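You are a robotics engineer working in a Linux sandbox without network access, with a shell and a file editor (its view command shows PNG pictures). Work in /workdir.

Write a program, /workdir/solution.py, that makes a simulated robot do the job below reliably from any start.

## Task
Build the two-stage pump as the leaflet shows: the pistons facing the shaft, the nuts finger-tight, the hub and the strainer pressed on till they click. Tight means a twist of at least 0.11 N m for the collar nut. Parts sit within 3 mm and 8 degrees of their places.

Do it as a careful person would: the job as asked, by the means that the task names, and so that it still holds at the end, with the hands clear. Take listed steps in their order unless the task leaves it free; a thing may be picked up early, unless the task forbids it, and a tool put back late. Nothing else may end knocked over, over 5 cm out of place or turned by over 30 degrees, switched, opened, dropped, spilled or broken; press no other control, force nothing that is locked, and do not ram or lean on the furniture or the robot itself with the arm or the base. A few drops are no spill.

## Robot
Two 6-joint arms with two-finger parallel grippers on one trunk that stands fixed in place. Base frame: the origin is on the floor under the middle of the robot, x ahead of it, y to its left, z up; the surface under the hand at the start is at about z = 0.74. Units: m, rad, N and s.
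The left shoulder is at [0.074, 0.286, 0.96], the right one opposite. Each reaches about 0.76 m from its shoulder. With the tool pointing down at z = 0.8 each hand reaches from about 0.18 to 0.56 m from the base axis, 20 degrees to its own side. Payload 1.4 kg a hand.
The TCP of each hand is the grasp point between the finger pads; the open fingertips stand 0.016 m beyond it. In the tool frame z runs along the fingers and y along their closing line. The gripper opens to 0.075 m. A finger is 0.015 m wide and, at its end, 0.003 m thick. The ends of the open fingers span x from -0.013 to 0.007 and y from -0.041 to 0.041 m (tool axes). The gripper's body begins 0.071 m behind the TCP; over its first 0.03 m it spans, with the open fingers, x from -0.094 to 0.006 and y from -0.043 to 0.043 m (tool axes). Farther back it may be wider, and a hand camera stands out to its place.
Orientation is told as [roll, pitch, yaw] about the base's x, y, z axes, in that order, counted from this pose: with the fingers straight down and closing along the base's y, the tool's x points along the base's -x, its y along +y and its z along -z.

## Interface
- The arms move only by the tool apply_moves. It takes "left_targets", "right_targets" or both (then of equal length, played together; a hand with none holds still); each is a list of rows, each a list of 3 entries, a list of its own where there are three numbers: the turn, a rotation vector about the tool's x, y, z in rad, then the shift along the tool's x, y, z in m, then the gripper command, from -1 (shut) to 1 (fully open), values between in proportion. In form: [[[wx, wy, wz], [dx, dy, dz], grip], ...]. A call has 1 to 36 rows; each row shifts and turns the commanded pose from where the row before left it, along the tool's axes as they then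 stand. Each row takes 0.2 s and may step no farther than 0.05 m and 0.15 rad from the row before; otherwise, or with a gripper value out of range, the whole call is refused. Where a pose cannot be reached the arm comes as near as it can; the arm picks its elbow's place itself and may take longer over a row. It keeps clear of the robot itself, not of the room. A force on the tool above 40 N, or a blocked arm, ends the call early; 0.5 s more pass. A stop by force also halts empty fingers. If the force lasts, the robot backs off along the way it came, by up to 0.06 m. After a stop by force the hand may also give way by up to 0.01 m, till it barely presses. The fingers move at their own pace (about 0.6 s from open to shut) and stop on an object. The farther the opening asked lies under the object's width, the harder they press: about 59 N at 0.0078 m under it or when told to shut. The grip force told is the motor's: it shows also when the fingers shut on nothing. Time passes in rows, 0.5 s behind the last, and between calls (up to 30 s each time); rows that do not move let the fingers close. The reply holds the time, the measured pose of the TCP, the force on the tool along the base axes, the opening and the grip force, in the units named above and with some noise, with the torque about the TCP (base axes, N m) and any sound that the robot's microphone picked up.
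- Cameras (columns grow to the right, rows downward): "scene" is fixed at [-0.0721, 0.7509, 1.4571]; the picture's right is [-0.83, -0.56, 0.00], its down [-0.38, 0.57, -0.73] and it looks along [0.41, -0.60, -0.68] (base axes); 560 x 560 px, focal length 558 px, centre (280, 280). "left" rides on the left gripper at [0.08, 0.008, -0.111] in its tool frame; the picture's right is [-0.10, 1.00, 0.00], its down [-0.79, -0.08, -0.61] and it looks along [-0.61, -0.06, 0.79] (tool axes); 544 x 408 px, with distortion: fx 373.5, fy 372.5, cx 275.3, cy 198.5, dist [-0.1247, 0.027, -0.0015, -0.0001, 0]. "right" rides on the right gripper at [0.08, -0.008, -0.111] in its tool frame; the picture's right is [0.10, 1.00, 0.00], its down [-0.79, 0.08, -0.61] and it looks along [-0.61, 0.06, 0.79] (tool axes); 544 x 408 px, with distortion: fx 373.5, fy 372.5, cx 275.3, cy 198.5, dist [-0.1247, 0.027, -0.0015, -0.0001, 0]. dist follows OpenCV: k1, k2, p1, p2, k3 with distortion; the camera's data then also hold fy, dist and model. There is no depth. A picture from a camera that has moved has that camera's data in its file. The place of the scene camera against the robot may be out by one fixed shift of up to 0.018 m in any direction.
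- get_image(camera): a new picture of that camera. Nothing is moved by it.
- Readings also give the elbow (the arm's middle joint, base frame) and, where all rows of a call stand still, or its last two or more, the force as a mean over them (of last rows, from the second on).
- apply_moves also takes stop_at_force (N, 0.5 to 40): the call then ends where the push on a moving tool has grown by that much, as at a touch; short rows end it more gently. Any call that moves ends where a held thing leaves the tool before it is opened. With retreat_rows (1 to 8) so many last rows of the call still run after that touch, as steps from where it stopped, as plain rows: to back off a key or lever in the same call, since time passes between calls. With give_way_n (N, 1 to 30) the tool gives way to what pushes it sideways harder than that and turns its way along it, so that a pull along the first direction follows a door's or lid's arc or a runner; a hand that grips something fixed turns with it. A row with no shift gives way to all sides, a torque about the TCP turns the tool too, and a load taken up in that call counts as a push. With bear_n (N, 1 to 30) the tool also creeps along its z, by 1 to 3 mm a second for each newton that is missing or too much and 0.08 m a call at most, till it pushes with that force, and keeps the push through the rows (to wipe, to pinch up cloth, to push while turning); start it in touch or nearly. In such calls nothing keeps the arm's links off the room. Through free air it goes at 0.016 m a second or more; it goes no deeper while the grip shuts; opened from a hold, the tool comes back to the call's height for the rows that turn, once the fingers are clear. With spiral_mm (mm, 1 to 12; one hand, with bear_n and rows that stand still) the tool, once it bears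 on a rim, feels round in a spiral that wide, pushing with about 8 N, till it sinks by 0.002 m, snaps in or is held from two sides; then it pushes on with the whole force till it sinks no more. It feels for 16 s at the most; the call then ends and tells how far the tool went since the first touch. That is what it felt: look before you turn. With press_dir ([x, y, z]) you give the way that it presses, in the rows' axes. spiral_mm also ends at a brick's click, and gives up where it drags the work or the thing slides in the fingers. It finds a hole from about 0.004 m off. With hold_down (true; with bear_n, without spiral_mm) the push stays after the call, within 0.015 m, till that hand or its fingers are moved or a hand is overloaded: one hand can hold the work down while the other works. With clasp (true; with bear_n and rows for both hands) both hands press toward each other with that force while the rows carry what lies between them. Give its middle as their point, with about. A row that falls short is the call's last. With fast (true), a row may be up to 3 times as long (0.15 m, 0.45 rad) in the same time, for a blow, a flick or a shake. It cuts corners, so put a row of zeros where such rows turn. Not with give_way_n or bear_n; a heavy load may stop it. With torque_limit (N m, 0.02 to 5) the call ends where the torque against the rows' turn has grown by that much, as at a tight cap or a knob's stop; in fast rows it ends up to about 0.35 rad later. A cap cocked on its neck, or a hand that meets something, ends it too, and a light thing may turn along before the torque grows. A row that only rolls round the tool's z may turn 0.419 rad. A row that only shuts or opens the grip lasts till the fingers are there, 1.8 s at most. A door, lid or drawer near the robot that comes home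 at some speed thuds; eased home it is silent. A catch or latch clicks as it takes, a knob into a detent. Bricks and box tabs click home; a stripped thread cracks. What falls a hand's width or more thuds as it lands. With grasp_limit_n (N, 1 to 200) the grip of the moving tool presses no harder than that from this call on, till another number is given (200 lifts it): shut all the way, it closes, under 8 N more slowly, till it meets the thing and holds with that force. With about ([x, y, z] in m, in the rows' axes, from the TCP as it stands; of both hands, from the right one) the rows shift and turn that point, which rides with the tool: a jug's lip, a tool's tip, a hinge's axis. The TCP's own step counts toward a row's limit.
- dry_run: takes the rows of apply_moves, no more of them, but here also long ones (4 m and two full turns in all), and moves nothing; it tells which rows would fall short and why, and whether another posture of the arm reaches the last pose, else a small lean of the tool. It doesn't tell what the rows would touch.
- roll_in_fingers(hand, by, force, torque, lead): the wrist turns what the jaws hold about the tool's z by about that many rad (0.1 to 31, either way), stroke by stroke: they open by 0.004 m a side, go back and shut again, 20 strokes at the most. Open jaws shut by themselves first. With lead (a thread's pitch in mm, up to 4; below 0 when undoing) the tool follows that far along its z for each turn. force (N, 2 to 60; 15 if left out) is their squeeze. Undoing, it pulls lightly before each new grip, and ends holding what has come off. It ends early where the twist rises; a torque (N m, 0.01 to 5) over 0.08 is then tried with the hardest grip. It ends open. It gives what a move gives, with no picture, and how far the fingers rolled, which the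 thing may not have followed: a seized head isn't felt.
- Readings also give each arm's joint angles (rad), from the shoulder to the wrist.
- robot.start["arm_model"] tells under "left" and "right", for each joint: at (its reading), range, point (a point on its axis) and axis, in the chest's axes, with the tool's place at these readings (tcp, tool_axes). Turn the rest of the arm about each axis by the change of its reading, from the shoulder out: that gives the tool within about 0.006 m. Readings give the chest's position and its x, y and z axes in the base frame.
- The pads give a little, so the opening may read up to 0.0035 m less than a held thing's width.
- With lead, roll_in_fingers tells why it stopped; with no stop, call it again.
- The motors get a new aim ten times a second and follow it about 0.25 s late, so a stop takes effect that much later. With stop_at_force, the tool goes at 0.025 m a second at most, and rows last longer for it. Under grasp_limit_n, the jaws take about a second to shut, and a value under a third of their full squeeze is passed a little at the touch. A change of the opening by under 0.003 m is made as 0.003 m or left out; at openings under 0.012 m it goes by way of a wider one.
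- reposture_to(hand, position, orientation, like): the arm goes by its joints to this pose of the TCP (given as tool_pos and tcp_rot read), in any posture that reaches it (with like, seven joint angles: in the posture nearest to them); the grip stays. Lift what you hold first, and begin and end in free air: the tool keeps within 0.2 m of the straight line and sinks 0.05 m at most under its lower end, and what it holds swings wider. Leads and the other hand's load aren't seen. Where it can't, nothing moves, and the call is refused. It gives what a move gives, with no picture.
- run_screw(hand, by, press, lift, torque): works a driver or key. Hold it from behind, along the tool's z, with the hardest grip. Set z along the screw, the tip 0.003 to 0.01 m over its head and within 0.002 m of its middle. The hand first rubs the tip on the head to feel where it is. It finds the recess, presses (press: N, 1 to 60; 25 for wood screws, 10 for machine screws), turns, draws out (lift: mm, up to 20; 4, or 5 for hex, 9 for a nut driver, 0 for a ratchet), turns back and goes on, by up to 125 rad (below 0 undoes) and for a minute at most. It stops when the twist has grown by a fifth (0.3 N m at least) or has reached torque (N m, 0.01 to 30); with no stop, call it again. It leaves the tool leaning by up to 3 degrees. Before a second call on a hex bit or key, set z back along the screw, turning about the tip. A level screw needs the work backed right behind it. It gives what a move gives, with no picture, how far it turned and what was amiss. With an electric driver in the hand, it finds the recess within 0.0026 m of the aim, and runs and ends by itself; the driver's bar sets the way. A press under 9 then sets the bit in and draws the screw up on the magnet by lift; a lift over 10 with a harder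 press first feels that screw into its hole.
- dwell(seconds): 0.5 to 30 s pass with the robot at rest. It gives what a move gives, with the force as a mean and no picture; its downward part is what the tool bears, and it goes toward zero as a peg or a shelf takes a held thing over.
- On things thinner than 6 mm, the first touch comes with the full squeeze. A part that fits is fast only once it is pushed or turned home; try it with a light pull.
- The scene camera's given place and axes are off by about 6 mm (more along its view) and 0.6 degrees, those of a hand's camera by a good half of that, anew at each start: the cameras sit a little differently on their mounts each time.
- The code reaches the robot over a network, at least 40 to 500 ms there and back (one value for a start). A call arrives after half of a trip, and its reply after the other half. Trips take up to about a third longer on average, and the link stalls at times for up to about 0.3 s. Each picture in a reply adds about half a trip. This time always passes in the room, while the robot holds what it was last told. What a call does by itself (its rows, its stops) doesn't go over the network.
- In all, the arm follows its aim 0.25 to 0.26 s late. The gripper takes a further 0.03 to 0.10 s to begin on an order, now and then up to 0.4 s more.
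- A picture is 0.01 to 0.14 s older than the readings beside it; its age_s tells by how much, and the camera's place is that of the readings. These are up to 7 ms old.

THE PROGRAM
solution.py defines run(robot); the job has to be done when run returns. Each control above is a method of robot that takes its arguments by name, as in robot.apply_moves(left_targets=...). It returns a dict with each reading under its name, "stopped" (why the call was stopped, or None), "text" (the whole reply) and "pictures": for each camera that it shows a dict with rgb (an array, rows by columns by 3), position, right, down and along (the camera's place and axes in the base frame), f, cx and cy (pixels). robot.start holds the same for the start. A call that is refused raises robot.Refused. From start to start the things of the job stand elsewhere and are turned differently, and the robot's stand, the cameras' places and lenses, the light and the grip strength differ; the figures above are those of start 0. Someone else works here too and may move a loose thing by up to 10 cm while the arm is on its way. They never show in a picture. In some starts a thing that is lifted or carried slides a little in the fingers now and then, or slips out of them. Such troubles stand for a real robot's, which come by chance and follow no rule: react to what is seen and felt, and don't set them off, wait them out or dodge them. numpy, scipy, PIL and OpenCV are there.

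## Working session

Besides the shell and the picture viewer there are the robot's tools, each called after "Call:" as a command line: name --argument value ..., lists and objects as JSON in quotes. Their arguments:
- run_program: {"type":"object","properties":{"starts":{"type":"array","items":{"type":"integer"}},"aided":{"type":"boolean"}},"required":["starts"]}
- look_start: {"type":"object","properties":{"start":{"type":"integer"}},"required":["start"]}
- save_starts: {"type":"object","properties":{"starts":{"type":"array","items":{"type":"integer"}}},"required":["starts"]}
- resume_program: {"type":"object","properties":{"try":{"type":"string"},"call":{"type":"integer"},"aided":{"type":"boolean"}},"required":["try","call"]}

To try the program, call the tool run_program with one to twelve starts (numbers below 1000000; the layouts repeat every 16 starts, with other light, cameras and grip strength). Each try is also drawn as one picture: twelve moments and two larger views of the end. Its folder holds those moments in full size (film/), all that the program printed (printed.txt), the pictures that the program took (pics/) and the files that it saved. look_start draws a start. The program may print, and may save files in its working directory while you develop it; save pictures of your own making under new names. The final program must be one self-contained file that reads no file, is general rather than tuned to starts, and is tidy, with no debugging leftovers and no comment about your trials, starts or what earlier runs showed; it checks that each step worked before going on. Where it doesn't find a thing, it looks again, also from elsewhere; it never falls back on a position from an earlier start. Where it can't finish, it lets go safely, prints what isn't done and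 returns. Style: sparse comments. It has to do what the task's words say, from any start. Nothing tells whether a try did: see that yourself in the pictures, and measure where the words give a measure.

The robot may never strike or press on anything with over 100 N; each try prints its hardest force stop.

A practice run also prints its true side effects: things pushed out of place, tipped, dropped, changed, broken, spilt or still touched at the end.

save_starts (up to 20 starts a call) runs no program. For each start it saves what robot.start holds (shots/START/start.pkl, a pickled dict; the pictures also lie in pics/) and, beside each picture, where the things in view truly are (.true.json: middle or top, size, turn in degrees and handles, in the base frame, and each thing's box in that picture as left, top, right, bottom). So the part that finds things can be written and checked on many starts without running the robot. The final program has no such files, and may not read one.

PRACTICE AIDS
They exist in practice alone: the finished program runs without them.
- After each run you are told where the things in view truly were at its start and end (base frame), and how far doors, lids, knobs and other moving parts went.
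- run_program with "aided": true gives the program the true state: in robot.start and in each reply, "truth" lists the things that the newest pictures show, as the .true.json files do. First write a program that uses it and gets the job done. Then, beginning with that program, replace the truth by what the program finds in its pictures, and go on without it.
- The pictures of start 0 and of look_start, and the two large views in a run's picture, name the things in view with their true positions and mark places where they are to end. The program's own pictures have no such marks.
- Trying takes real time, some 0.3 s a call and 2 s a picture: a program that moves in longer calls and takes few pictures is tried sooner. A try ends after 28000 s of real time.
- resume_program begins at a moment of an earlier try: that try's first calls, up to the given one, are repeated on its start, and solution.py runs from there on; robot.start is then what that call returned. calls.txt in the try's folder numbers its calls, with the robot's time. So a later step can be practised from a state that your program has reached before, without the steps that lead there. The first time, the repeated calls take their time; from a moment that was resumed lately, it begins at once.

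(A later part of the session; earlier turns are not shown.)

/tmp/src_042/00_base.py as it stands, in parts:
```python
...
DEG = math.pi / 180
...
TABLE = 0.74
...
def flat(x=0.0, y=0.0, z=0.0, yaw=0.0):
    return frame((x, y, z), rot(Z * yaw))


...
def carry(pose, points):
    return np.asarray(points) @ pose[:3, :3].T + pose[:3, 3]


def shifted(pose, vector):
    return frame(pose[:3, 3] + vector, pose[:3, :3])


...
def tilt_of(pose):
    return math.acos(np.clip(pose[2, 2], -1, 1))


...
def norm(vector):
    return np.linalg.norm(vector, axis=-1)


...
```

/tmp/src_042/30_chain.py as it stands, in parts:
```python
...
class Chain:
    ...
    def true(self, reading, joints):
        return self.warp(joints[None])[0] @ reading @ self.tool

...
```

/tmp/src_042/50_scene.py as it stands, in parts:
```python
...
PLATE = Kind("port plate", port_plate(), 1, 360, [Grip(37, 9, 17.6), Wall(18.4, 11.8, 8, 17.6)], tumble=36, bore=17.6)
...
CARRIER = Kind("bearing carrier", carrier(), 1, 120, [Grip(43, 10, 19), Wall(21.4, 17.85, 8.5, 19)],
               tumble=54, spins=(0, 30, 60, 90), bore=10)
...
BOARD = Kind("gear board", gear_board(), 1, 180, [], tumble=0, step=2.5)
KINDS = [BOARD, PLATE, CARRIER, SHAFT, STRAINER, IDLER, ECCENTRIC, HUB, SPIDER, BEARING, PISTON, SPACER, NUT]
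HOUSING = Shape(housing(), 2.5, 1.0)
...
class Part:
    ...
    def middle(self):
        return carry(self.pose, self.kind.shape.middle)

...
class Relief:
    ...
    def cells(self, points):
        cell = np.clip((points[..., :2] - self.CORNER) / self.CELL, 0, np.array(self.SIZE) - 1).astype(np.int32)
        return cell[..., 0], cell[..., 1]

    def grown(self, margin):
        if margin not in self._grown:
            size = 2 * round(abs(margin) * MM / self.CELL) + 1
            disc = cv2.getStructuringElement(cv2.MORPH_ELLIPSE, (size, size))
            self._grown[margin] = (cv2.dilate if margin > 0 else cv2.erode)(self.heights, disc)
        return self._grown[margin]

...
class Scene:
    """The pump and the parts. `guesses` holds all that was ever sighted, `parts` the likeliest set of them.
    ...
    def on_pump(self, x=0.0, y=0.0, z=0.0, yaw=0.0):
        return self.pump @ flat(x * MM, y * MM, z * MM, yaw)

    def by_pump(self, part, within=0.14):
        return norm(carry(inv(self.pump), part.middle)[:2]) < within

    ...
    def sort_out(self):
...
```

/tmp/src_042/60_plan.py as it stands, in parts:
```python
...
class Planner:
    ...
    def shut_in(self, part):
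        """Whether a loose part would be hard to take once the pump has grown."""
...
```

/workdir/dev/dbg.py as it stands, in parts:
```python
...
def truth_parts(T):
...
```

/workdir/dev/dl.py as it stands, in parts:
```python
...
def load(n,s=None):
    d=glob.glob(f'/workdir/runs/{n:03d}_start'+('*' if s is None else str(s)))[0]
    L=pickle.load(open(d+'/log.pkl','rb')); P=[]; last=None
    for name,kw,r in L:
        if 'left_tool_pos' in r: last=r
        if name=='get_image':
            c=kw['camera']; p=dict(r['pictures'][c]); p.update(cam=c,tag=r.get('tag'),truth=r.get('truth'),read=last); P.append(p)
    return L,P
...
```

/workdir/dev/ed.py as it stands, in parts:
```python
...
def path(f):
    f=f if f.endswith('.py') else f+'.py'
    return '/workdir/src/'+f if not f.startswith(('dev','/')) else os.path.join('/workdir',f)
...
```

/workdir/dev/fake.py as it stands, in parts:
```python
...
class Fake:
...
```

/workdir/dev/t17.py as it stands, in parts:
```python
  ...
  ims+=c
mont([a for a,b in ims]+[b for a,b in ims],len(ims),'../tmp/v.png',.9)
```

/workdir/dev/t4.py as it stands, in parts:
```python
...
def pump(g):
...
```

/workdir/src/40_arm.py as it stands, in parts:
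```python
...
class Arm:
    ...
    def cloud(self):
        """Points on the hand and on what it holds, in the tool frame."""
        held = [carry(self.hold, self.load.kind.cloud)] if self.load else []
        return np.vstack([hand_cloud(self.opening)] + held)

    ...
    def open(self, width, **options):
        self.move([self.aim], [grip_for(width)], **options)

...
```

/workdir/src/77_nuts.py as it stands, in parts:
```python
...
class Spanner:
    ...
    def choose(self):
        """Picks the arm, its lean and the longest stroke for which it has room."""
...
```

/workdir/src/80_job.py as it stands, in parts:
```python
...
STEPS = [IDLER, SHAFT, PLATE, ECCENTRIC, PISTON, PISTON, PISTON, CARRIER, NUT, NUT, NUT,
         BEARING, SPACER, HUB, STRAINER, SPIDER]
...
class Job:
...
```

```bash
cd /workdir && cat dev/t30.py; sed -n 1,60p dev/t20.py; grep -n "class Part" -A40 src/50_scene.py | head -120
```

```text
from t20 import *
def desc(p,seat):
    g=p.part.pose@p.grasp.pose
    return '%s%.1f%s%d%s'%('' if p.part.kind is seat.kind else '('+p.part.kind.name+')',p.cost,p.arm.side[0],round(math.asin(-g[2,0])/DEG),'/%d'%round(math.asin(g[2,1])/DEG) if abs(g[2,1])>.05 else '')+('D%s'%((p.goal-p.part.pose)[:2,3]*1e3).round() if not p.grasp.width else '')+('w%d'%(p.grasp.width*1e3) if p.grasp.width!=p.part.kind.grips[0].width else '')+('' if p.final else '>' if tilt_of(p.goal)<.1 else '~%d>'%(tilt_of(p.goal)/DEG))
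def mkjob(n):
    j=Job.__new__(Job); j.arms,j.scene=setup(n); j.planner=Planner(j.arms,j.scene); return j
if __name__=='__main__':
  for n in map(int,sys.argv[1:]):
    j=mkjob(n); sc,pl=j.scene,j.planner; t=time.time(); out=[]
    for q in (q for q in list(sc.loose()) if pl.shut_in(q)):
        seat=j.seat(q.kind)
        try: p=pl.choose(seat,[q],False); out.append('EARLY '+q.kind.name+' '+desc(p,seat)); p.part.pose=p.goal; sc.sort_out()
        except Trouble: out.append('EARLY NONE '+q.kind.name)
    for kind in STEPS:
        seat=j.seat(kind); s=kind.name.split()[-1][:3]+' '
        for _ in range(4):
            try: p=pl.choose(seat,sc.loose(kind))
            except Trouble as e: s+='NONE' if sc.loose(kind) else '-'; q=(sc.loose(kind)+[Part(kind,0)])[0]; q.pose=seat.goals[0]; q.fitted=True; sc.guesses+=[q]*(q not in sc.guesses); sc.sort_out(); break
            s+=desc(p,seat); p.part.pose=p.goal; p.part.fitted=p.final; sc.sort_out()
            if p.final: break
        if '>' in s or 'NONE' in s or s.endswith('-') or p.cost>3: out.append(s)
    print(n,'%.0fs'%(time.time()-t),', '.join(out),flush=True)
from fake import *
import json
P=pickle.load(open('/workdir/tmp/pumps.pkl','rb'))
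def setup(n):
    r=Fake(n); arms=[Arm(r,s) for s in('left','right')]; sc=Scene(); sc.pump=flat(*P[n][:2,3],TABLE); O=sc.on_pump
    T={(t['name'],tuple(t['centre'])):t for f in glob.glob(f'../shots/{n}/pics/*.true.json') for t in json.load(open(f))['things']}
    sc.guesses=truth_parts([t for t in T.values() if t['name']!='gear board'])+[Part(BOARD,O(0,190,0))]; sc.sort_out()
    sc.patch=ConvexHull(np.vstack([carry(sc.pump,HOUSING.hull)[:,:2]]+[p.middle[:2] for p in sc.parts])).equations
    return arms,sc
if __name__=='__main__':
  for n in range(16):
    arms,sc=setup(n); pl=Planner(arms,sc)
    for p in sc.loose():
        if p.kind is BOARD: continue
        o=sc.relief([p]); c=min(min(pl.picks(a,p,o)[1],default=np.inf) for a in arms)
        if c>3.5:
            g=grasps_of(p.kind,p.pose); poses=p.pose@g; s=''
            for a in arms:
                r0=a.chain.solve(poses)[1]>0
                if r0.any():
                    lift=max(o.rise(p.pose[None],p.kind.cloud,MARGIN)[0],p.kind.height-p.kind.tip)+HEADROOM
                    r1=np.isfinite(strain(a,poses,lift)); b=o.rise(poses,BODY_SKIN,6)<-.004; f=o.rise(poses,finger_cloud(p.kind.width+2*SLACK),1.5)<-.0008
                    s+=f' {a.side} d={norm(p.middle[:2]-a.chain.shoulder[:2]):.3f} reach {r0.sum()} lift{lift*1e3:.0f} {r1.sum()} body {(r0&b).sum()} fing {(r0&f).sum()} all {(r1&b&f).sum()}'
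            print(n,p.kind.name,p.middle.round(3),'rel',((p.middle-sc.pump[:3,3])*1e3).round(),'c %.1f'%c,s,flush=True)
130:class Part:
131-    def __init__(self, kind, pose):
132-        self.kind, self.pose, self.fitted = kind, pose, False
133-        self.belief, self.range, self.lift, self.spins = 5.0, 0.0, 0.0, 0.0
134-
135-    @property
136-    def solid(self):
137-        return self.kind.shape, self.pose
138-
139-    @property
140-    def middle(self):
141-        return carry(self.pose, self.kind.shape.middle)
142-
143-    @property
144-    def upright(self):
145-        return tilt_of(self.pose) < LEVEL
146-
147-
148-class Relief:
149-    """The height of everything over the table. Where the hand is above it, it can also come and go straight up."""
150-    CELL, CORNER, SIZE = 1.5 * MM, np.array([-0.1, -0.8]), (740, 1070)
151-
152-    def __init__(self, clouds=(), base=None):
153-        self.heights = np.full(self.SIZE, TABLE, np.float32) if base is None else base.heights.copy()
154-        for cloud in clouds:
155-            np.maximum.at(self.heights, self.cells(cloud), cloud[:, 2].astype(np.float32))
156-        self._grown = {}
157-
158-    def cells(self, points):
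159-        cell = np.clip((points[..., :2] - self.CORNER) / self.CELL, 0, np.array(self.SIZE) - 1).astype(np.int32)
160-        return cell[..., 0], cell[..., 1]
161-
162-    def grown(self, margin):
163-        if margin not in self._grown:
164-            size = 2 * round(abs(margin) * MM / self.CELL) + 1
165-            disc = cv2.getStructuringElement(cv2.MORPH_ELLIPSE, (size, size))
166-            self._grown[margin] = (cv2.dilate if margin > 0 else cv2.erode)(self.heights, disc)
167-        return self._grown[margin]
168-
169-    def hides(self, eyes, point):
170-        """Whether something stands between each eye and the point."""
```

```bash
cd /workdir/dev && cat fake.py | head -60; sed -n 170,292p ../src/50_scene.py
```

```text
from lib import *

class Fake:
    class Refused(Exception): pass
    def __init__(s,n):
        s.start=pickle.load(open(f'/workdir/shots/{n}/start.pkl','rb')); s.r={k:v for k,v in s.start.items()}
        s.ch={h:Chain(s.start,h) for h in('left','right')}; s.T={h:read_pose(s.start,h) for h in s.ch}; s.rows=0; s.calls=0
    def apply_moves(s,left_targets=None,right_targets=None,**k):
        h='left' if left_targets else 'right'; q=np.array(s.r[h+'_joint angles'])[JOINTS]; s.calls+=1
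        for w,d,g in left_targets or right_targets:
            assert norm(np.array(w))<=.15 and norm(np.array(d))<=.05 and -1<=g<=1
            s.T[h]=s.T[h]@twist(np.r_[d,w]); j,room=s.ch[h].solve(s.T[h],q); q=j[0]; s.rows+=1
            if room[0]<-.1: print('fake: short',room,q)
        s.r=dict(s.r); s.r[h+'_tool_pos']=s.T[h][:3,3].tolist(); s.r[h+'_tcp_rot']=Rotation.from_matrix(s.T[h][:3,:3]@DOWN).as_euler('xyz').tolist()
        s.r[h+'_joint angles']=np.insert(q,2,0).tolist(); s.r[h+'_opening']=(g+1)/2*.075
        return s.r
    def get_image(s,camera):
        p=dict(s.start['pictures'][camera]); T=s.T[camera]@twist(np.array(MOUNTS[camera])); p.update(position=T[:3,3],right=T[:3,0],down=T[:3,1],along=T[:3,2])
        return dict(pictures={camera:p})
if __name__=='__main__':
    for n in range(16):
        r=Fake(n); job=Job(r); sv=job.survey
        for a in job.arms: sv.park(a,sv.blanket)
        print(n,r.rows)
        """Whether something stands between each eye and the point."""
        lines = point + (eyes - point)[:, None] * np.linspace(0, 0.9, 50)[:, None]
        return (self.grown(1.5)[self.cells(lines)] > lines[..., 2]).any(1) | behind_trunk(eyes, point)

    def bed(self, pose, cloud, ray):
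        """The pose, slid a little along the ray till the cloud just touches; unchanged if there is no such place."""
        poses = np.array([shifted(pose, ray / ray[2] * height) for height in np.arange(-10, 11) * MM])
        gap = np.abs(self.rise(poses, cloud, -3))
        return poses[gap.argmin()] if gap.min() < MM else pose

    def rise(self, poses, cloud, margin):
        """How far each pose would have to rise for the cloud to clear all that is within `margin` mm sideways."""
        heights, result = self.grown(margin), [np.zeros(0)]
        for first in range(0, len(poses), 200):
            some = np.asarray(poses[first:first + 200], np.float32)
            points = cloud.astype(np.float32) @ some[:, :3, :3].transpose(0, 2, 1) + some[:, None, :3, 3]
            result.append((heights[self.cells(points)] - points[..., 2]).max(1))
        return np.concatenate(result)


def slab(x0, x1, y0, y1, height):
    grid = np.mgrid[x0:x1:MM, y0:y1:MM].reshape(2, -1).T
    return np.c_[grid, np.full(len(grid), height)]


class Scene:
    """The pump and the parts. `guesses` holds all that was ever sighted, `parts` the likeliest set of them.
    Parts of the `astray` kinds may lie on anything and in any way."""

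    def __init__(self):
        self.pump, self.guesses, self.parts, self.astray = None, [], [], set()
        self.ground = Relief([slab(-0.1, 0.155, -0.435, 0.435, 0.845)])
        self.floor = self.ground

    def on_pump(self, x=0.0, y=0.0, z=0.0, yaw=0.0):
        return self.pump @ flat(x * MM, y * MM, z * MM, yaw)

    def by_pump(self, part, within=0.14):
        return norm(carry(inv(self.pump), part.middle)[:2]) < within

    @staticmethod
    def in_reach(spot):
        return 0.16 < spot[0] < 0.73 and abs(spot[1]) < 0.62

    def loose(self, kind=None):
        return [part for part in self.parts if not part.fitted and kind in (None, part.kind)]

    def fitted(self, kind=None):
        return [part for part in self.parts if part.fitted and kind in (None, part.kind)]

    def missing(self):
        return [kind for kind in KINDS if sum(part.kind is kind and part.belief > 0.8 for part in self.parts) < kind.count]

    def fixed(self):
        return [(HOUSING, self.pump)] + [part.solid for part in self.fitted()]

    def solids(self, without=()):
        return [(HOUSING, self.pump)] + [part.solid for part in self.parts if part not in without]

    def sort_out(self):
        self.guesses, self.parts = [part for part in self.guesses if part.belief > 0], []
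        for part in sorted(self.guesses, key=lambda part: -part.belief - 10 * part.fitted):
            inside = any(other.kind.shape.envelops(carry(inv(other.pose) @ part.pose, part.kind.cloud)).mean() > 0.25
                         for other in self.loose() if norm(other.middle - part.middle) < 0.12)
            if part.fitted or not inside and sum(other.kind is part.kind for other in self.parts) < part.kind.count:
                self.parts.append(part)
        self.floor = Relief(self.skins([part for part in self.loose() if part.kind is not BOARD]), self.ground)

    def lose(self, part):
        self.guesses = [other for other in self.guesses if other.kind is not part.kind or other in self.parts]
        part.belief, part.fitted = 0, False
        self.sort_out()

    def floor_for(self, kind):
        if kind in self.astray and kind is not BOARD:
            return Relief(self.skins(self.loose(kind)), self.ground)
        return self.ground if kind is BOARD else self.floor

    def footings(self, kind, pose, eye, floor):
        """The poses along the line of sight at which the part would rest on the floor."""
        middle, level = carry(pose, kind.shape.middle), tilt_of(pose) < LEVEL
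        foot = carry(pose, kind.shape.hull)[:, 2].min()
        slide = (eye - middle) / (eye - middle)[2]
        track = middle + slide * (TABLE - foot + np.arange(0, 0.1, 0.002))[:, None]
        reach = np.vstack([np.zeros(2), polar(kind.radius * 0.8, turns(90))])[:5 if kind in self.astray else 1]
        heights = np.unique(floor.heights[floor.cells(track[:, None, :2] + reach)].round(3))
        last = 0.0
        for height in heights if level else np.r_[TABLE, heights]:
            placed = shifted(pose, slide * (height - foot))
            cloud = carry(placed, kind.cloud)
            gap = cloud[:, 2] - floor.heights[floor.cells(cloud)]
            borne = abs(floor.heights[floor.cells(carry(placed, kind.shape.middle))] - height) < MM
            if not level:
                borne = gap.min() < 6 * MM
            elif kind in self.astray:
                borne = (np.abs(gap[cloud[:, 2] < height + 2 * MM]) < 2.5 * MM).mean() > 0.4
            if borne and (gap < -4 * MM).mean() < 0.1 and height > last + (2 if level else 7) * MM:
                last = height
                yield placed

    def skins(self, without):
        return [carry(self.pump, HOUSING_SKIN)] + [carry(part.pose, part.kind.skin) for part in self.parts
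                                                   if part not in without]

    def relief(self, without=()):
        """All that is known, with a ramp behind it where the leaflet may lean."""
        relief = Relief(self.skins(without), self.ground)
        xs, ys = (Relief.CORNER[k] + Relief.CELL * np.arange(Relief.SIZE[k]) for k in (0, 1))
        foot = np.where(np.abs(ys - self.pump[1, 3]) < 0.4, max(0.6, self.pump[0, 3] + 0.16), 0.8)
        for part in self.loose():
            beside = np.abs(ys - part.middle[1]) < 0.12
            foot[beside] = np.maximum(foot[beside], part.middle[0] + part.kind.radius + 0.025)
        relief.heights = np.maximum(relief.heights, np.clip(TABLE + 1.7 * (xs[:, None] - foot), 0, 1.03), dtype=np.float32)
        return relief

    def free_spots(self, part):
        """Places well clear of everything else, within the patch of table on which things were found."""
        grid = np.mgrid[0.2:0.6:0.02, -0.5:0.5:0.02].reshape(2, -1).T
        grid = grid[(grid @ self.patch[:, :2].T + self.patch[:, 2] < -part.kind.radius / 2).all(1)]
        relief = self.relief([part])
        room = cv2.distanceTransform((relief.heights < TABLE + MM).astype(np.uint8), cv2.DIST_L2, 5) * Relief.CELL
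        room = room[relief.cells(grid)] - part.kind.radius
        return grid[room > 0.022], room[room > 0.022]
```

```bash
cd /workdir/dev && cat > t62.py <<'EOF'
from fake import *
import json
import matplotlib; matplotlib.use('Agg')
EOF
python -c "import matplotlib; print(matplotlib.__version__)"; grep -n "def truth_parts" -A25 *.py | head -50; cat ../src/25_parts.py | sed -n 60,114p
```

```text
dbg.py:58:def truth_parts(T):
dbg.py-59-    out=[]
dbg.py-60-    for t in T:
dbg.py-61-        k=[k for k in KINDS if k.name==t['name']][0]; yaw=(t['yaw']+(90 if k in(PLATE,CARRIER) else 0))*DEG
dbg.py-62-        R=rot(Z*yaw) if t['tilt']<45 else rot(Z*(yaw+math.pi/2))@rot(Y*t['tilt']*DEG)
dbg.py-63-        out.append(Part(k,frame(np.array(t['centre'])-R@k.shape.middle,R)))
dbg.py-64-        if t['tilt']<45: out[-1].pose[2,3]=t['foot_top_z'][0]
dbg.py-65-    return out
dbg.py-66-
dbg.py-67-def dbg_lead(arm):
dbg.py-68-    if REC: CALLS.write('      lead %s\n'%fmt(gaps(arm.command[None],arm.reading[None])[0]*1e3))
dbg.py-69-
dbg.py-70-def dbg_start(job):
dbg.py-71-    global REC,JOB
dbg.py-72-    REC=Rec(job.arms[0].robot)
dbg.py-73-    if RESUME:
dbg.py-74-        job=load_state(RESUME); job.done=getattr(job,'done',len(job.scene.fitted()))
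dbg.py-75-        for a in job.arms: a.scene=job.scene; a.__dict__.setdefault('heard',''); a.__dict__.setdefault('failures',[])
dbg.py-76-        job.scene.ground=Scene().ground; job.scene.__dict__.setdefault('astray',set()); job.placed=None; job.__dict__.setdefault('considered',[]); job.mishaps=(Trouble,REC.Refused,ValueError,IndexError,cv2.error)
dbg.py-77-    for a in job.arms: a.robot=REC
dbg.py-78-    JOB=job; return job
dbg.py-79-
dbg.py-80-def dbg_build(self):
dbg.py-81-    if self.scene.pump is None:
dbg.py-82-        self.survey.calibrate(); save_state(self,"cal")
dbg.py-83-    if self.survey.views:
--
t13.py:5:def truth_parts(T):
t13.py-6-    out=[]
t13.py-7-    for t in T:
t13.py-8-        k=[k for k in KINDS if k.name==t['name']][0]; yaw=(t['yaw']+(90 if k in(PLATE,CARRIER) else 0))*DEG
t13.py-9-        R=rot(Z*yaw) if t['tilt']<45 else rot(Z*(yaw+math.pi/2))@rot(Y*t['tilt']*DEG)
t13.py-10-        out.append(Part(k,frame(np.array(t['centre'])-R@k.shape.middle,R)))
t13.py-11-        if t['tilt']<45: out[-1].pose[2,3]=t['foot_top_z'][0]
t13.py-12-    return out
t13.py-13-if __name__=='__main__':
t13.py-14-    pumps=pickle.load(open('../tmp/pumps.pkl','rb'))
t13.py-15-    for n in (14,7,10):
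t13.py-16-        r=FR(n); arms=[Arm(r,h) for h in('left','right')]; sc=Scene(); sc.pump=flat(*pumps[n][:2,3],TABLE)
t13.py-17-        T={}
t13.py-18-        for f in glob.glob(f'../shots/{n}/pics/*.true.json'):
t13.py-19-            d=json.load(open(f)); d=d if isinstance(d,list) else d['things']
t13.py-20-            for t in d: T[(t['name'],tuple(t['centre']))]=t
t13.py-21-        sc.parts=truth_parts(T.values())
t13.py-22-        for p in sc.parts:
t13.py-23-            t=time.time(); k=p.kind; z={IDLER:22,SHAFT:22,PLATE:46,ECCENTRIC:64,PISTON:53,CARRIER:79,NUT:86,BEARING:86,SPACER:97,HUB:107,STRAINER:33,SPIDER:120}[k]
t13.py-24-            xy=(40.7,-23.5) if k in(NUT,PISTON) else (-88,0) if k is STRAINER else (0,0)
t13.py-25-            pl=plan_move(arms,sc,p,[sc.on_pump(*xy,z,y) for y in np.arange(0,6.28,k.period or .52)])
t13.py-26-            print(n,k.name,p.middle.round(3),pl and (pl.arm.side,round(float(pl.cost),2),round(math.acos(-pl.grasp[2,2])/DEG)),round(time.time()-t,1))
def bearing(outer, seal, race, bore, height, colour):
    return [Prism(circle(outer), 0, height, GREY, rims=(0.5, 1)),
            Prism(circle(seal), height - 1, height, colour, rims=(0, 1), sides=0),
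            Prism(circle(race), height - 1, height, rims=(0, 1), sides=0), hole(circle(bore), 0, height, rims=(0.3, 1))]


def piston():
    across = rot(Y * math.pi / 2)
    return [Prism(box(-15, 12, -12, 12), 0, 25.7, GREY),
            Prism(circle(6), -24.7, -14.5, pose=frame((0, 0, 17), across), rims=(1, 0.3)),
            Prism(hexagon(12), 11.5, 14.4, pose=frame((0, 0, 14.4), across), rims=(0.6, 1)),
            hole(circle(4.4), 0, 25.7), hole(circle(2.4, (-10, 0)), 0, 25.7)]


def carrier():
    ends = [polar(STUD_RING, angle) for angle in STUDS]
    return [Prism(around(*[circle(12.6, end) for end in ends]), 0, 7.4, WARM, rims=(0.7, 1)),
            Prism(circle(21.4), 7.4, 19, WARM, rims=(0.5, 1)), hole(circle(17.85), 7.5, 19, rims=(0.4, 1)),
            hole(circle(10.5), 0, 7.5, rims=(1, 0.5))] + [hole(circle(4.45, end), 0, 7.4) for end in ends]


def nut():
    return [Prism(circle(9), 0, 1.6, WARM), Prism(hexagon(13.2, turn=30 * DEG), 1.6, 16, WARM, rims=(0.3, 1), sides=0.6),
            hole(circle(4.1), 0, 16)]


def hub():
    jaws = [ridge(k * 120 * DEG, (11, 19.7), [(12.5, 3.5, 6), (22.5, 3.5, 6), (25, 1.9, 3.4)]) for k in range(3)]
    return [Prism(circle(20), 0, 13, GREY, rims=(0.6, 1)), hole(circle(6.2), 0, 13)] + jaws


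def spider():
    levels = [(0, 1, 2.1), (1.8, 1.9, 3.3), (9.2, 1.9, 3.3), (11, 1, 2.1)]
    return [Prism(circle(10.3), 0, 10.3, WARM, rims=(0.5, 1))] + [
        ridge((30 + k * 60) * DEG, (9.3, 20), levels) for k in range(6)]


def strainer():
    return [Prism(circle(7), 0, 15, GREY), Prism(circle(17.4), 13.2, 16.4, rims=(1, 0.2)), Prism(circle(17), 16, 50, GREY),
            Prism(circle(18), 49.6, 51.3, rims=(0.2, 1)), Prism(circle(17.2), 51.2, 52.4, GREY, rims=(0, 1), sides=0)]


def gear_board():
    corners = [circle(8, (x, y)) for x in (-97, 97) for y in (-27, 27)]
    return [Prism(around(*corners), 0, 20, GREY, rims=(0.5, 1))] + [hole(circle(6.3, (x, 0)), 0, 20, rims=(0, 1))
                                                                    for x in (-70, 0, 70)]


def finger(side):
    """A finger, with y counted from its inner face."""
    def level(z, front, back, inner, outer, outer_back):
        return [(front, side * inner, z), (front, side * outer, z), (back, side * inner, z), (back, side * outer_back, z)]

    knee = level(-11.9, 6.1, -29, 0.8, 7.65, 3.8)
    return [Wedge(level(14.5, 6.2, -5.6, 0, 2.9, 2.9) + knee), Wedge(knee + level(-50, 7.4, -62.9, 4.05, 22, 7))]Traceback (most recent call last):
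  File "<string>", line 1, in <module>
    import matplotlib; print(matplotlib.__version__)
    ^^^^^^^^^^^^^^^^^
ModuleNotFoundError: No module named 'matplotlib'
```

```bash
cd /workdir/dev && grep -n "class Kind" -A45 ../src/25_parts.py ../src/50_scene.py | cut -d- -f3- | head -120; cat lib.py | head -30
```

```text
../src/50_scene.py:78:class Kind:
    """A sort of part. It looks the same after a turn by `period` (0: round). It is fitted by its first grip.
    It may be found `lying` at a tilt, and after a fall at any tilt up to `tumble`, on the sides given by `spins`.
    A flat part may have a `bore`, opening at that height, by which it can be dragged."""

    def __init__(self, name, pieces, count, period, grips, lying=0, tumble=180, spins=(0,), bore=0, step=1.2):
        self.name, self.count, self.period, self.grips, self.bore = name, count, period * DEG, grips, bore * MM
        self.shape = Shape(pieces, step, step / 2.4)
        self.skin, self.cloud = self.shape.skin(0.75 * step), self.shape.skin(4)
        self.height, self.radius = self.shape.high[2], norm(self.shape.hull[:, :2]).max()
        self.crown = self.cloud[self.cloud[:, 2] > 0.4 * self.height]
        usual = [(0, 0)] + [(lying, spins[0])] * (lying > 0)
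        others = [(tilt, spin) for tilt in range(18, tumble + 1, 18) for spin in spins[:1 if tilt == 180 else None]]
        self.usual = len(usual)
        self.rests = [self.rest(rot(Y * tilt * DEG) @ rot(Z * spin * DEG)) for tilt, spin in usual + others]

    def rest(self, rotation):
        """The pose on level ground with the middle over the origin."""
        pose = frame(rotation=rotation) @ frame(-self.shape.middle)
        return shifted(pose, -Z * carry(pose, self.shape.hull)[:, 2].min())


IDLER = Kind("idler gear", gear() + rod(6, 20, 41.5, 1.5, GREY), 1, 36,
             [Grip(12, 26, 40, deep=24.8), Grip(34.5, 13, 23.4, range(0, 360, 12))], spins=[18])
SHAFT = Kind("drive shaft", shaft(), 1, 36, [Grip(15, 62, 87)], lying=98, tumble=126, spins=[18])
PLATE = Kind("port plate", port_plate(), 1, 360, [Grip(37, 9, 17.6), Wall(18.4, 11.8, 8, 17.6)], tumble=36, bore=17.6)
ECCENTRIC = Kind("eccentric bearing", bearing(20, 16.4, 12.6, 9.85, 13.8, WARM), 1, 0,
                 [Grip(40, 3, 13.8), Wall(20, 9.85, 1, 13.8)], tumble=90, bore=13.8)
PISTON = Kind("piston element", piston(), 3, 360,
              [Grip(24, 11, 25.7, (0, 180), (-1, 0), deep=3), Grip(39.1, 10, 22, (90,), (0, 5.1))],
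              spins=(90, 270, 0, 180))
CARRIER = Kind("bearing carrier", carrier(), 1, 120, [Grip(43, 10, 19), Wall(21.4, 17.85, 8.5, 19)],
               tumble=54, spins=(0, 30, 60, 90), bore=10)
NUT = Kind("collar nut", nut(), 3, 60,
           [Grip(13, 7, 16, range(30, 360, 60), deep=3), Grip(14, 5, 16, range(0, 180, 15), slack=3.8, deep=3)])
BEARING = Kind("shaft bearing", bearing(17.5, 14.8, 10.5, 7.7, 10.8, GREY), 1, 0,
               [Grip(35, 4.4, 10.8, deep=2.2)], tumble=90, bore=10.8)
SPACER = Kind("bronze spacer", [Prism(circle(11.9), 0, 9.7, WARM, rims=(0.6, 1)), hole(circle(7.8), 0, 9.7, rims=(0.3, 1))],
              1, 0, [Grip(24, 2.5, 9.7)], tumble=90, bore=9.7)
HUB = Kind("coupling hub", hub(), 1, 120, [Grip(40, 3.5, 13), Grip(8.7, 14, 24, (90, 210, 330), (0, -15.3), 3.5)],
           spins=(0, 30, 60, 90))
STRAINER = Kind("suction strainer", strainer(), 1, 0, [Grip(35, 30, 52, deep=18)], lying=90)
SPIDER = Kind("drive spider", spider(), 1, 60,
              [Grip(40, 3.5, 10.3, range(0, 360, 60)), Grip(6.3, 0.5, 10.3, range(30, 360, 60), (18, 0), 3)],
              tumble=90, spins=(0, 30))
BOARD = Kind("gear board", gear_board(), 1, 180, [], tumble=0, step=2.5)
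import glob,sys,os,time
sys.path.insert(0,'/workdir/dev')
from dl import *
for _f in sorted(glob.glob('/workdir/src/*.py')):
    exec(compile(open(_f).read(),_f,'exec'),globals())
exec(compile(open('/workdir/dev/dbg.py').read(),'dbg.py','exec'),globals())
def overlay(v,items,s=2,roi=None,col=(255,255,0)):
    im=cv2.resize(v.rgb,None,fx=s,fy=s,interpolation=cv2.INTER_CUBIC)
    for it in items:
        _,_,px,n,w=v.edges(it[0],it[1],it[2] if len(it)>2 else ())
        for u in px:
            q=np.round((u+0.5)*s-0.5).astype(int)
            if s>=4: cv2.circle(im,tuple(int(a) for a in q),1,col,-1)
            else: im[max(q[1],0):q[1]+1+(s>2),max(q[0],0):q[0]+1+(s>2)]=col
    if roi is not None:
        c,r=roi; c=np.round(np.array(c)*s).astype(int); r=int(r*s); im=np.pad(im,((r,r),(r,r),(0,0)))[max(c[1],0):max(c[1],0)+2*r,max(c[0],0):max(c[0],0)+2*r]
    return im[::-1,::-1]
def state(run,tag='survey'):
    global REC
    class R: n=0
    REC=R(); job=load_state(glob.glob(f'/workdir/runs/{run}*/state_{tag}.pkl')[0]); REC=None
    job.scene.__dict__.setdefault('astray',set())
    for a in job.arms: a.offset=np.eye(4); a.scene=job.scene
    for v in job.survey.views: v.arm.place(v)
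    return job
def score_scene(sc,truth,verbose=True):
    TP=truth_parts([t for t in truth if t['name']!='gear board']); pairs=[]
    for q in TP:
        c=[(norm((p.middle-q.middle)[:2]),i) for i,p in enumerate(sc.parts) if p.kind is q.kind]
        if c and min(c)[0]<.04: pairs.append((q,sc.parts[min(c)[1]]))
```

```bash
cd /workdir/dev && cat > t62.py <<'EOF'
from fake import *
import json
P=pickle.load(open('/workdir/tmp/pumps.pkl','rb'))
def setup(n):
    r=Fake(n); sc=Scene(); arms=[Arm(r,s,sc) for s in('left','right')]; sc.pump=flat(*P[n][:2,3],TABLE); O=sc.on_pump
    T={(t['name'],tuple(t['centre'])):t for f in glob.glob(f'../shots/{n}/pics/*.true.json') for t in json.load(open(f))['things']}
    sc.guesses=truth_parts([t for t in T.values() if t['name']!='gear board'])+[Part(BOARD,O(0,190,0))]; sc.sort_out()
    sc.patch=ConvexHull(np.vstack([carry(sc.pump,HOUSING.hull)[:,:2]]+[p.middle[:2] for p in sc.parts])).equations
    return arms,sc
def draw(sc,im,o=(0,0),s=300):
    px=lambda p:np.c_[o[0]+(0.65-p[:,1])*s,o[1]+(0.75-p[:,0])*s].round().astype(np.int32)
    cv2.polylines(im,[px(np.array([[.155,-.435],[.155,.435]]))],0,(0,0,0))
    cv2.fillConvexPoly(im,cv2.convexHull(px(carry(sc.pump,HOUSING.hull))),(200,200,200))
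    for p in sorted(sc.parts,key=lambda p:p.middle[2]):
        c=np.random.RandomState(KINDS.index(p.kind)).randint(0,220,3).tolist()
        cv2.fillConvexPoly(im,cv2.convexHull(px(carry(p.pose,p.kind.shape.hull))),c)
if __name__=='__main__':
    im=np.full((4*210,4*390,3),255,np.uint8)
    for n in range(16):
        a,sc=setup(n); o=(n%4*390,n//4*210); draw(sc,im,o); cv2.putText(im,str(n),(o[0]+5,o[1]+20),0,.6,(0,0,0))
        cv2.rectangle(im,o,(o[0]+390,o[1]+210),(0,0,0))
    cv2.imwrite('../tmp/v.png',im)
EOF
python t62.py
```

```text
(no output)
```

View /workdir/tmp/v.png

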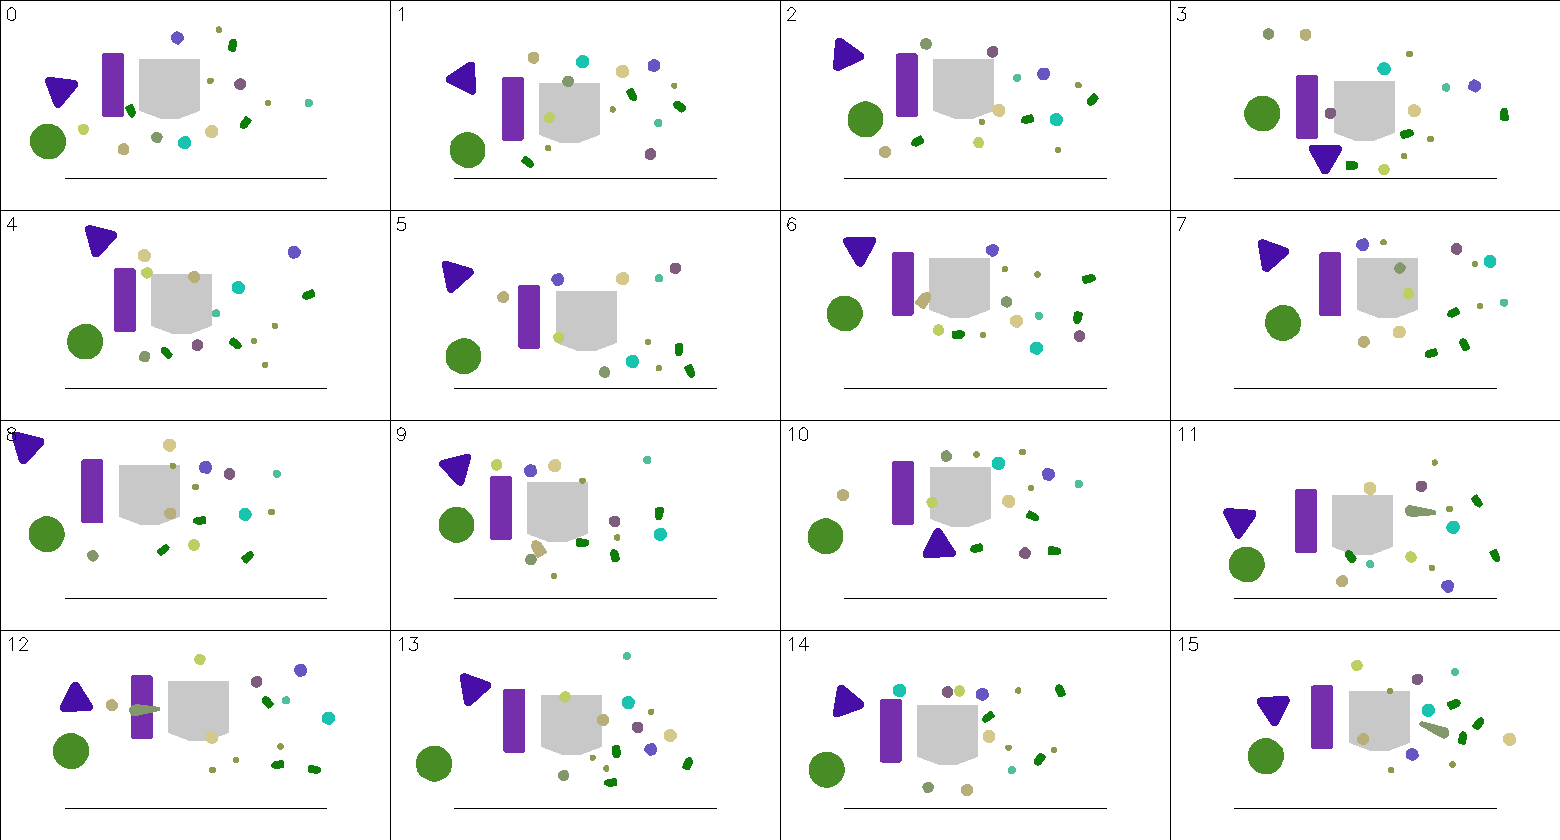

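```bash
cd /workdir/dev && cat > t63.py <<'EOF'
from t62 import *
def desc(p,seat):
    g=p.part.pose@p.grasp.pose
    return '%s%.1f%s%d%s'%('' if p.part.kind is seat.kind else '('+p.part.kind.name+')',p.cost,p.arm.side[0],round(math.asin(-g[2,0])/DEG),'/%d'%round(math.asin(g[2,1])/DEG) if abs(g[2,1])>.05 else '')+('D%s'%((p.goal-p.part.pose)[:2,3]*1e3).round() if not p.grasp.width else '')+('w%d'%(p.grasp.width*1e3) if p.grasp.width!=p.part.kind.grips[0].width else '')+('' if p.final else '>' if tilt_of(p.goal)<.1 else '~%d>'%(tilt_of(p.goal)/DEG))
if not os.path.exists('/tmp/pool.pkl'):
    pool={}
    for n in range(16):
        a,sc=setup(n)
        for p in sc.parts: pool.setdefault(p.kind.name if p.kind in(PLATE,CARRIER,BOARD) else 'small',[]).append(p.middle[:2])
    pickle.dump(pool,open('/tmp/pool.pkl','wb'))
POOL=pickle.load(open('/tmp/pool.pkl','rb'))
def mkjob(seed):
    R=np.random.RandomState(seed); n=R.randint(16); r=Fake(n); j=Job(r); sc=j.scene
    m=R.randint(16); sc.pump=flat(P[m][0,3],P[m][1,3]+R.uniform(-.01,.01),TABLE)
    sc.guesses=[Part(BOARD,sc.on_pump(0,190,0))]; sc.sort_out()
    for kind in [PLATE,CARRIER]+[k for k in STEPS if k not in(PLATE,CARRIER)]:
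        for t in range(3000):
            pl=POOL.get(kind.name,POOL['small']); xy=pl[R.randint(len(pl))]+R.normal(0,.012,2)
            if not(.19<xy[0]<.68): continue
            rest=kind.rests[1 if kind.usual>1 and R.rand()<.2 else 0]
            pose=flat(*xy,TABLE,R.uniform(0,6.28))@rest
            if any(norm(o.middle[:2]-xy)<o.kind.radius+kind.radius+.022 for o in sc.parts if o.kind is not BOARD): continue
            fl=sc.floor; cloud=carry(pose,kind.cloud); h=fl.grown(1.5)[fl.cells(cloud)]
            if h.max()-h.min()>.002 or h.max()>TABLE+.022: continue
            pose=shifted(pose,Z*(h.max()-TABLE)); q=Part(kind,pose)
            if tilt_of(pose)>.5 and any(norm(cloud[:,:2]-o.middle[:2]).min()<o.kind.radius+.015 for o in sc.parts if o.kind is not BOARD): continue
            sc.guesses.append(q); sc.sort_out(); break
    sc.patch=ConvexHull(np.vstack([carry(sc.pump,HOUSING.hull)[:,:2]]+[p.middle[:2] for p in sc.parts])).equations
    return j
def play(j,out):
    sc,pl=j.scene,j.planner
    def early(q):
        seat=j.seat(q.kind)
        for _ in range(4):
            p=pl.choose(seat,[q],False)
            if not p: out.append('EARLY none '+q.kind.name+str(q.middle.round(2))); return
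            out.append('EARLY '+q.kind.name+' '+desc(p,seat)); p.part.pose=p.goal; sc.sort_out()
            if p.part is q and q.upright and p.grasp.width: return
    for q in list(sc.loose()):
        if pl.shut_in(q): early(q)
    for kind in STEPS:
        seat=j.seat(kind); s=kind.name.split()[-1][:3]+' '
        for _ in range(6):
            loose=sc.loose(kind); way=[q for q in loose if sc.by_pump(q,.07)]
            p=pl.choose(seat,way or loose)
            if not p:
                q=loose[0]; s+='NONE%s rel%s t%d'%(q.middle.round(3),((q.middle-sc.pump[:3,3])*1e3).round(),tilt_of(q.pose)/DEG); q.pose=seat.goals[0]; q.fitted=True; sc.sort_out(); break
            s+=desc(p,seat); p.part.pose=p.goal; p.part.fitted=p.final; sc.sort_out()
            if p.final: break
        else: s+='LOOP'; p.part.pose=seat.goals[0]; p.part.fitted=True; sc.sort_out()
        if '>' in s or 'NONE' in s or p.cost>4: out.append(s)
if __name__=='__main__':
  for n in map(int,sys.argv[1:]):
    j=mkjob(n); t=time.time(); out=[]; play(j,out)
    print(n,'%.0fs'%(time.time()-t),j.scene.pump[:2,3].round(2),', '.join(out),flush=True)
EOF
timeout 500 python t63.py 0 1
```

```text
0 12s [ 0.46 -0.04] EARLY piston element 8.1r23/27>, ele 3.4l0>0.6l14, spi 4.2l-24
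1 8s [0.41 0.01] ele 4.6l25>0.3l0
```

```bash
cd /workdir/dev && (OMP_NUM_THREADS=1 OPENBLAS_NUM_THREADS=1 python t63.py $(seq 2 41) > /tmp/syn_a.txt 2>&1 & OMP_NUM_THREADS=1 OPENBLAS_NUM_THREADS=1 python t63.py $(seq 42 81) > /tmp/syn_b.txt 2>&1; wait); cat /tmp/syn_a.txt /tmp/syn_b.txt | wc -l; grep -hE "NONE|LOOP|none|Error" /tmp/syn_?.txt | cut -c1-300
```

```text
80
9 7s [ 0.49 -0.01] spi NONE[0.63 0.   0.74] rel[140.  11.   5.] t0
33 60s [ 0.5  -0.07] pla 3.6l0D[ -3. -12.]w0>3.6l0D[  3. -12.]w0>3.6l0D[  3. -12.]w0>3.6l0D[  0. -12.]w0>3.6l0D[-10.  -6.]w0>3.6l0D[12.  0.]w0>LOOP, ele 4.8l7>1.5r20, car 4.3r-12>0.4r14, spi 9.1l38w6>1.8r14
62 24s [0.51 0.15] sha 9.8r34>0.4l14, ele 3.1r0>0.2l7, ele 3.7r20>0.4l7, nut 2.6r0>0.5l7, bea 2.5r0>0.4l14, hub 2.7r7>0.4l14, str NONE[ 0.65 -0.07  0.76] rel[ 131. -227.   18.] t90
68 7s [0.47 0.03] ele NONE[0.64 0.01 0.75] rel[174. -19.  13.] t0
79 13s [0.45 0.05] ele 4.2l14w39>0.2l7, nut 5.3r-24, str NONE[ 0.66 -0.08  0.76] rel[ 213. -131.   18.] t90
```

```bash
cd /workdir/dev && cat > t64.py <<'EOF'
from t63 import *
im=np.full((2*280,3*520,3),255,np.uint8)
for i,n in enumerate(map(int,sys.argv[1:])):
    j=mkjob(n); o=(i%3*520,i//3*280); draw(j.scene,im,o,400); cv2.putText(im,str(n),(o[0]+5,o[1]+20),0,.6,(0,0,0)); cv2.rectangle(im,o,(o[0]+520,o[1]+280),(0,0,0))
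cv2.imwrite('../tmp/v.png',im)
EOF
python t64.py 9 33 62 68 79; cat /tmp/syn_?.txt | grep -oE "[a-z]{3} (\([a-z ]+\))?[0-9]{2,}\.[0-9][^,]*|EARLY [a-z ]+ (\([a-z ]+\))?[0-9]{2,}\.[0-9][^,]*" | head -40; sed -n 1,77p ../src/50_scene.py
```

```text
sha 10.1l34/-8>0.3r7
str 10.2l-32>0.1l7
sha 19.3r4~98>9.3r34>0.4r14
sha 19.3r4~98>9.7r34>0.3r7
sha 10.2r34>0.7l14
EARLY collar nut 10.2r12/27>
sha 11.6l45/12>0.4l14
sha 20.0r-8~98>9.2r34>0.1l7
sha 19.9r4~98>9.5l34>0.2l7
str 20.3r22~90>8.4l40>0.1l7
EARLY piston element 10.2l34/-20>
str 18.8r4~90>8.1l34>0.1l7
sha 20.5r22~98>11.3l40>1.0r20
sha 12.3r34/-8>0.3l7
str 19.0l4~90>8.3l-44>0.1l7
str 18.7r4~90>7.8r34>0.1r0
# ---------------------------------------------------------------- what stands on the table

class Grasp:
    """A tool pose in a part's frame, with the opening that holds the part and the one that passes it. Fingers that
    meet the part aslant stand `skew` wider till it turns with them; then `slant` changes its pose in the hand."""

    def __init__(self, pose, width, opening, price=0.0, skew=0.0, slant=None):
        self.pose, self.width, self.opening, self.price, self.skew, self.slant = pose, width, opening, price, skew, slant

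    def moved(self, move, price=0.0):
        return Grasp(move @ self.pose, self.width, self.opening, self.price + price, self.skew, self.slant)


class Grip:
    """Two faces of a part, `width` apart along y about `at`, that the fingertips may pass from `top` down to `low`,
    the lower finger of a rolled hand down to `deep`. The part offers them again turned by each of `yaws`."""

    def __init__(self, width, low, top, yaws=range(0, 360, 10), at=(0, 0), slack=4.5, deep=None):
        self.width, self.low, self.top, self.slack, self.deep = np.array([width, low, top, slack, deep or low]) * MM
        self.yaws, self.at = np.array(yaws) * DEG, np.array(at) * MM

    def grasps(self, yaws, pitch, roll=0.0, flip=0.0, rise=0.0, price=0.0):
        """A positive pitch leans the hand toward its camera; a roll lifts one finger above the other."""
        cos, sin = math.cos(roll), math.sin(roll)
        depth = self.top - self.low - rise
        if roll:
            depth = min(self.top - self.deep - rise - self.slack * sin, (self.width * sin + 9 * MM) / cos)
        width, bite = self.width * cos + depth * sin, depth * cos - self.width * sin
        rotation = rot(X * roll) @ rot(Z * flip) @ rot(-Y * pitch) @ DOWN
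        crossing = np.r_[np.clip(6 * math.sin(pitch), -4, 4) * MM, 0, TIP - max(abs(pitch) - 0.7, 0) * 8 * MM]
        drop = (6 * MM - abs(crossing[0])) * abs(math.sin(pitch))
        middle = np.r_[self.at + [0, (width * cos - self.width) / 2], self.top - depth + width * sin / 2 + drop]
        pose, price = frame(middle - rotation @ crossing, rotation), price + max(0.0, 6 - bite / MM) * 0.5
        square = turned(pose, -X * roll, np.r_[self.at + [0, self.width / 2], self.top])
        square[1, 3] = self.at[1]
        grasp = Grasp(pose, self.width, width + 2 * self.slack, price, width - self.width, inv(square) @ pose)
        return [grasp.moved(flat(yaw=yaw)) for yaw in yaws if bite > 2.4 * MM]

    def side_grasps(self, down):
        """For a part on its side, in whose frame `down` points down; the fingers close about level."""
        grasps = []
        for yaw in self.yaws[np.abs(polar(1.0, self.yaws + math.pi / 2) @ down[:2]) < 0.25]:
            line = rot(Z * yaw) @ Y
            along = unit(down - line * (down @ line))
            for closing in (line, -line)[:1 if len(self.yaws) > 30 else 2]:
                for pitch in np.arange(-50, 58, 6) * DEG:
                    rotation = rot(-closing * pitch) @ np.c_[np.cross(closing, along), closing, along]
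                    for height in np.linspace(self.low + 2 * MM, self.top - 4 * MM, 3):
                        for bite, price in ((8 * MM, 1.0), (4.5 * MM, 1.7)):
                            place = rot(Z * yaw) @ np.r_[self.at, height] - rotation @ [5 * MM * math.sin(pitch), 0, TIP - bite]
                            grasps.append(Grasp(frame(place, rotation), self.width, self.width + 2 * self.slack,
                                                price + 6 * abs(down @ line)))
        return grasps


class Wall(Grip):
    """The grip with one finger in a ring's bore, which takes only so much of the finger's widening end."""

    def __init__(self, outer, bore, low, top):
        inner, self.bore = math.sqrt(bore ** 2 - 7 ** 2), bore * MM
        super().__init__(outer - inner, low, top, range(0, 360, 15), (0, -(outer + inner) / 2), 2.8)

    def grasps(self, yaws, pitch, roll=0.0, flip=0.0, rise=0.0, price=0.0):
        side = round(math.cos(flip))
        for more in np.arange(12) * MM:
            for grasp in super().grasps([0], pitch, roll, flip, rise + more, price):
                end = carry(grasp.pose, FINGERS[side].points + Y * side * grasp.opening / 2 + Z * MM)
                end = end[end[:, 2] < self.top + MM, :2]
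                centring = -X * (end[:, 0].max() + end[:, 0].min()) / 2
                if norm(end + centring[:2]).max() < self.bore - 1.2 * MM and np.ptp(end[:, 0]) < 1.65 * self.bore:
                    return [grasp.moved(flat(yaw=yaw) @ frame(centring), 8 * roll) for yaw in yaws]
        return []

    def side_grasps(self, down):
        return []
```

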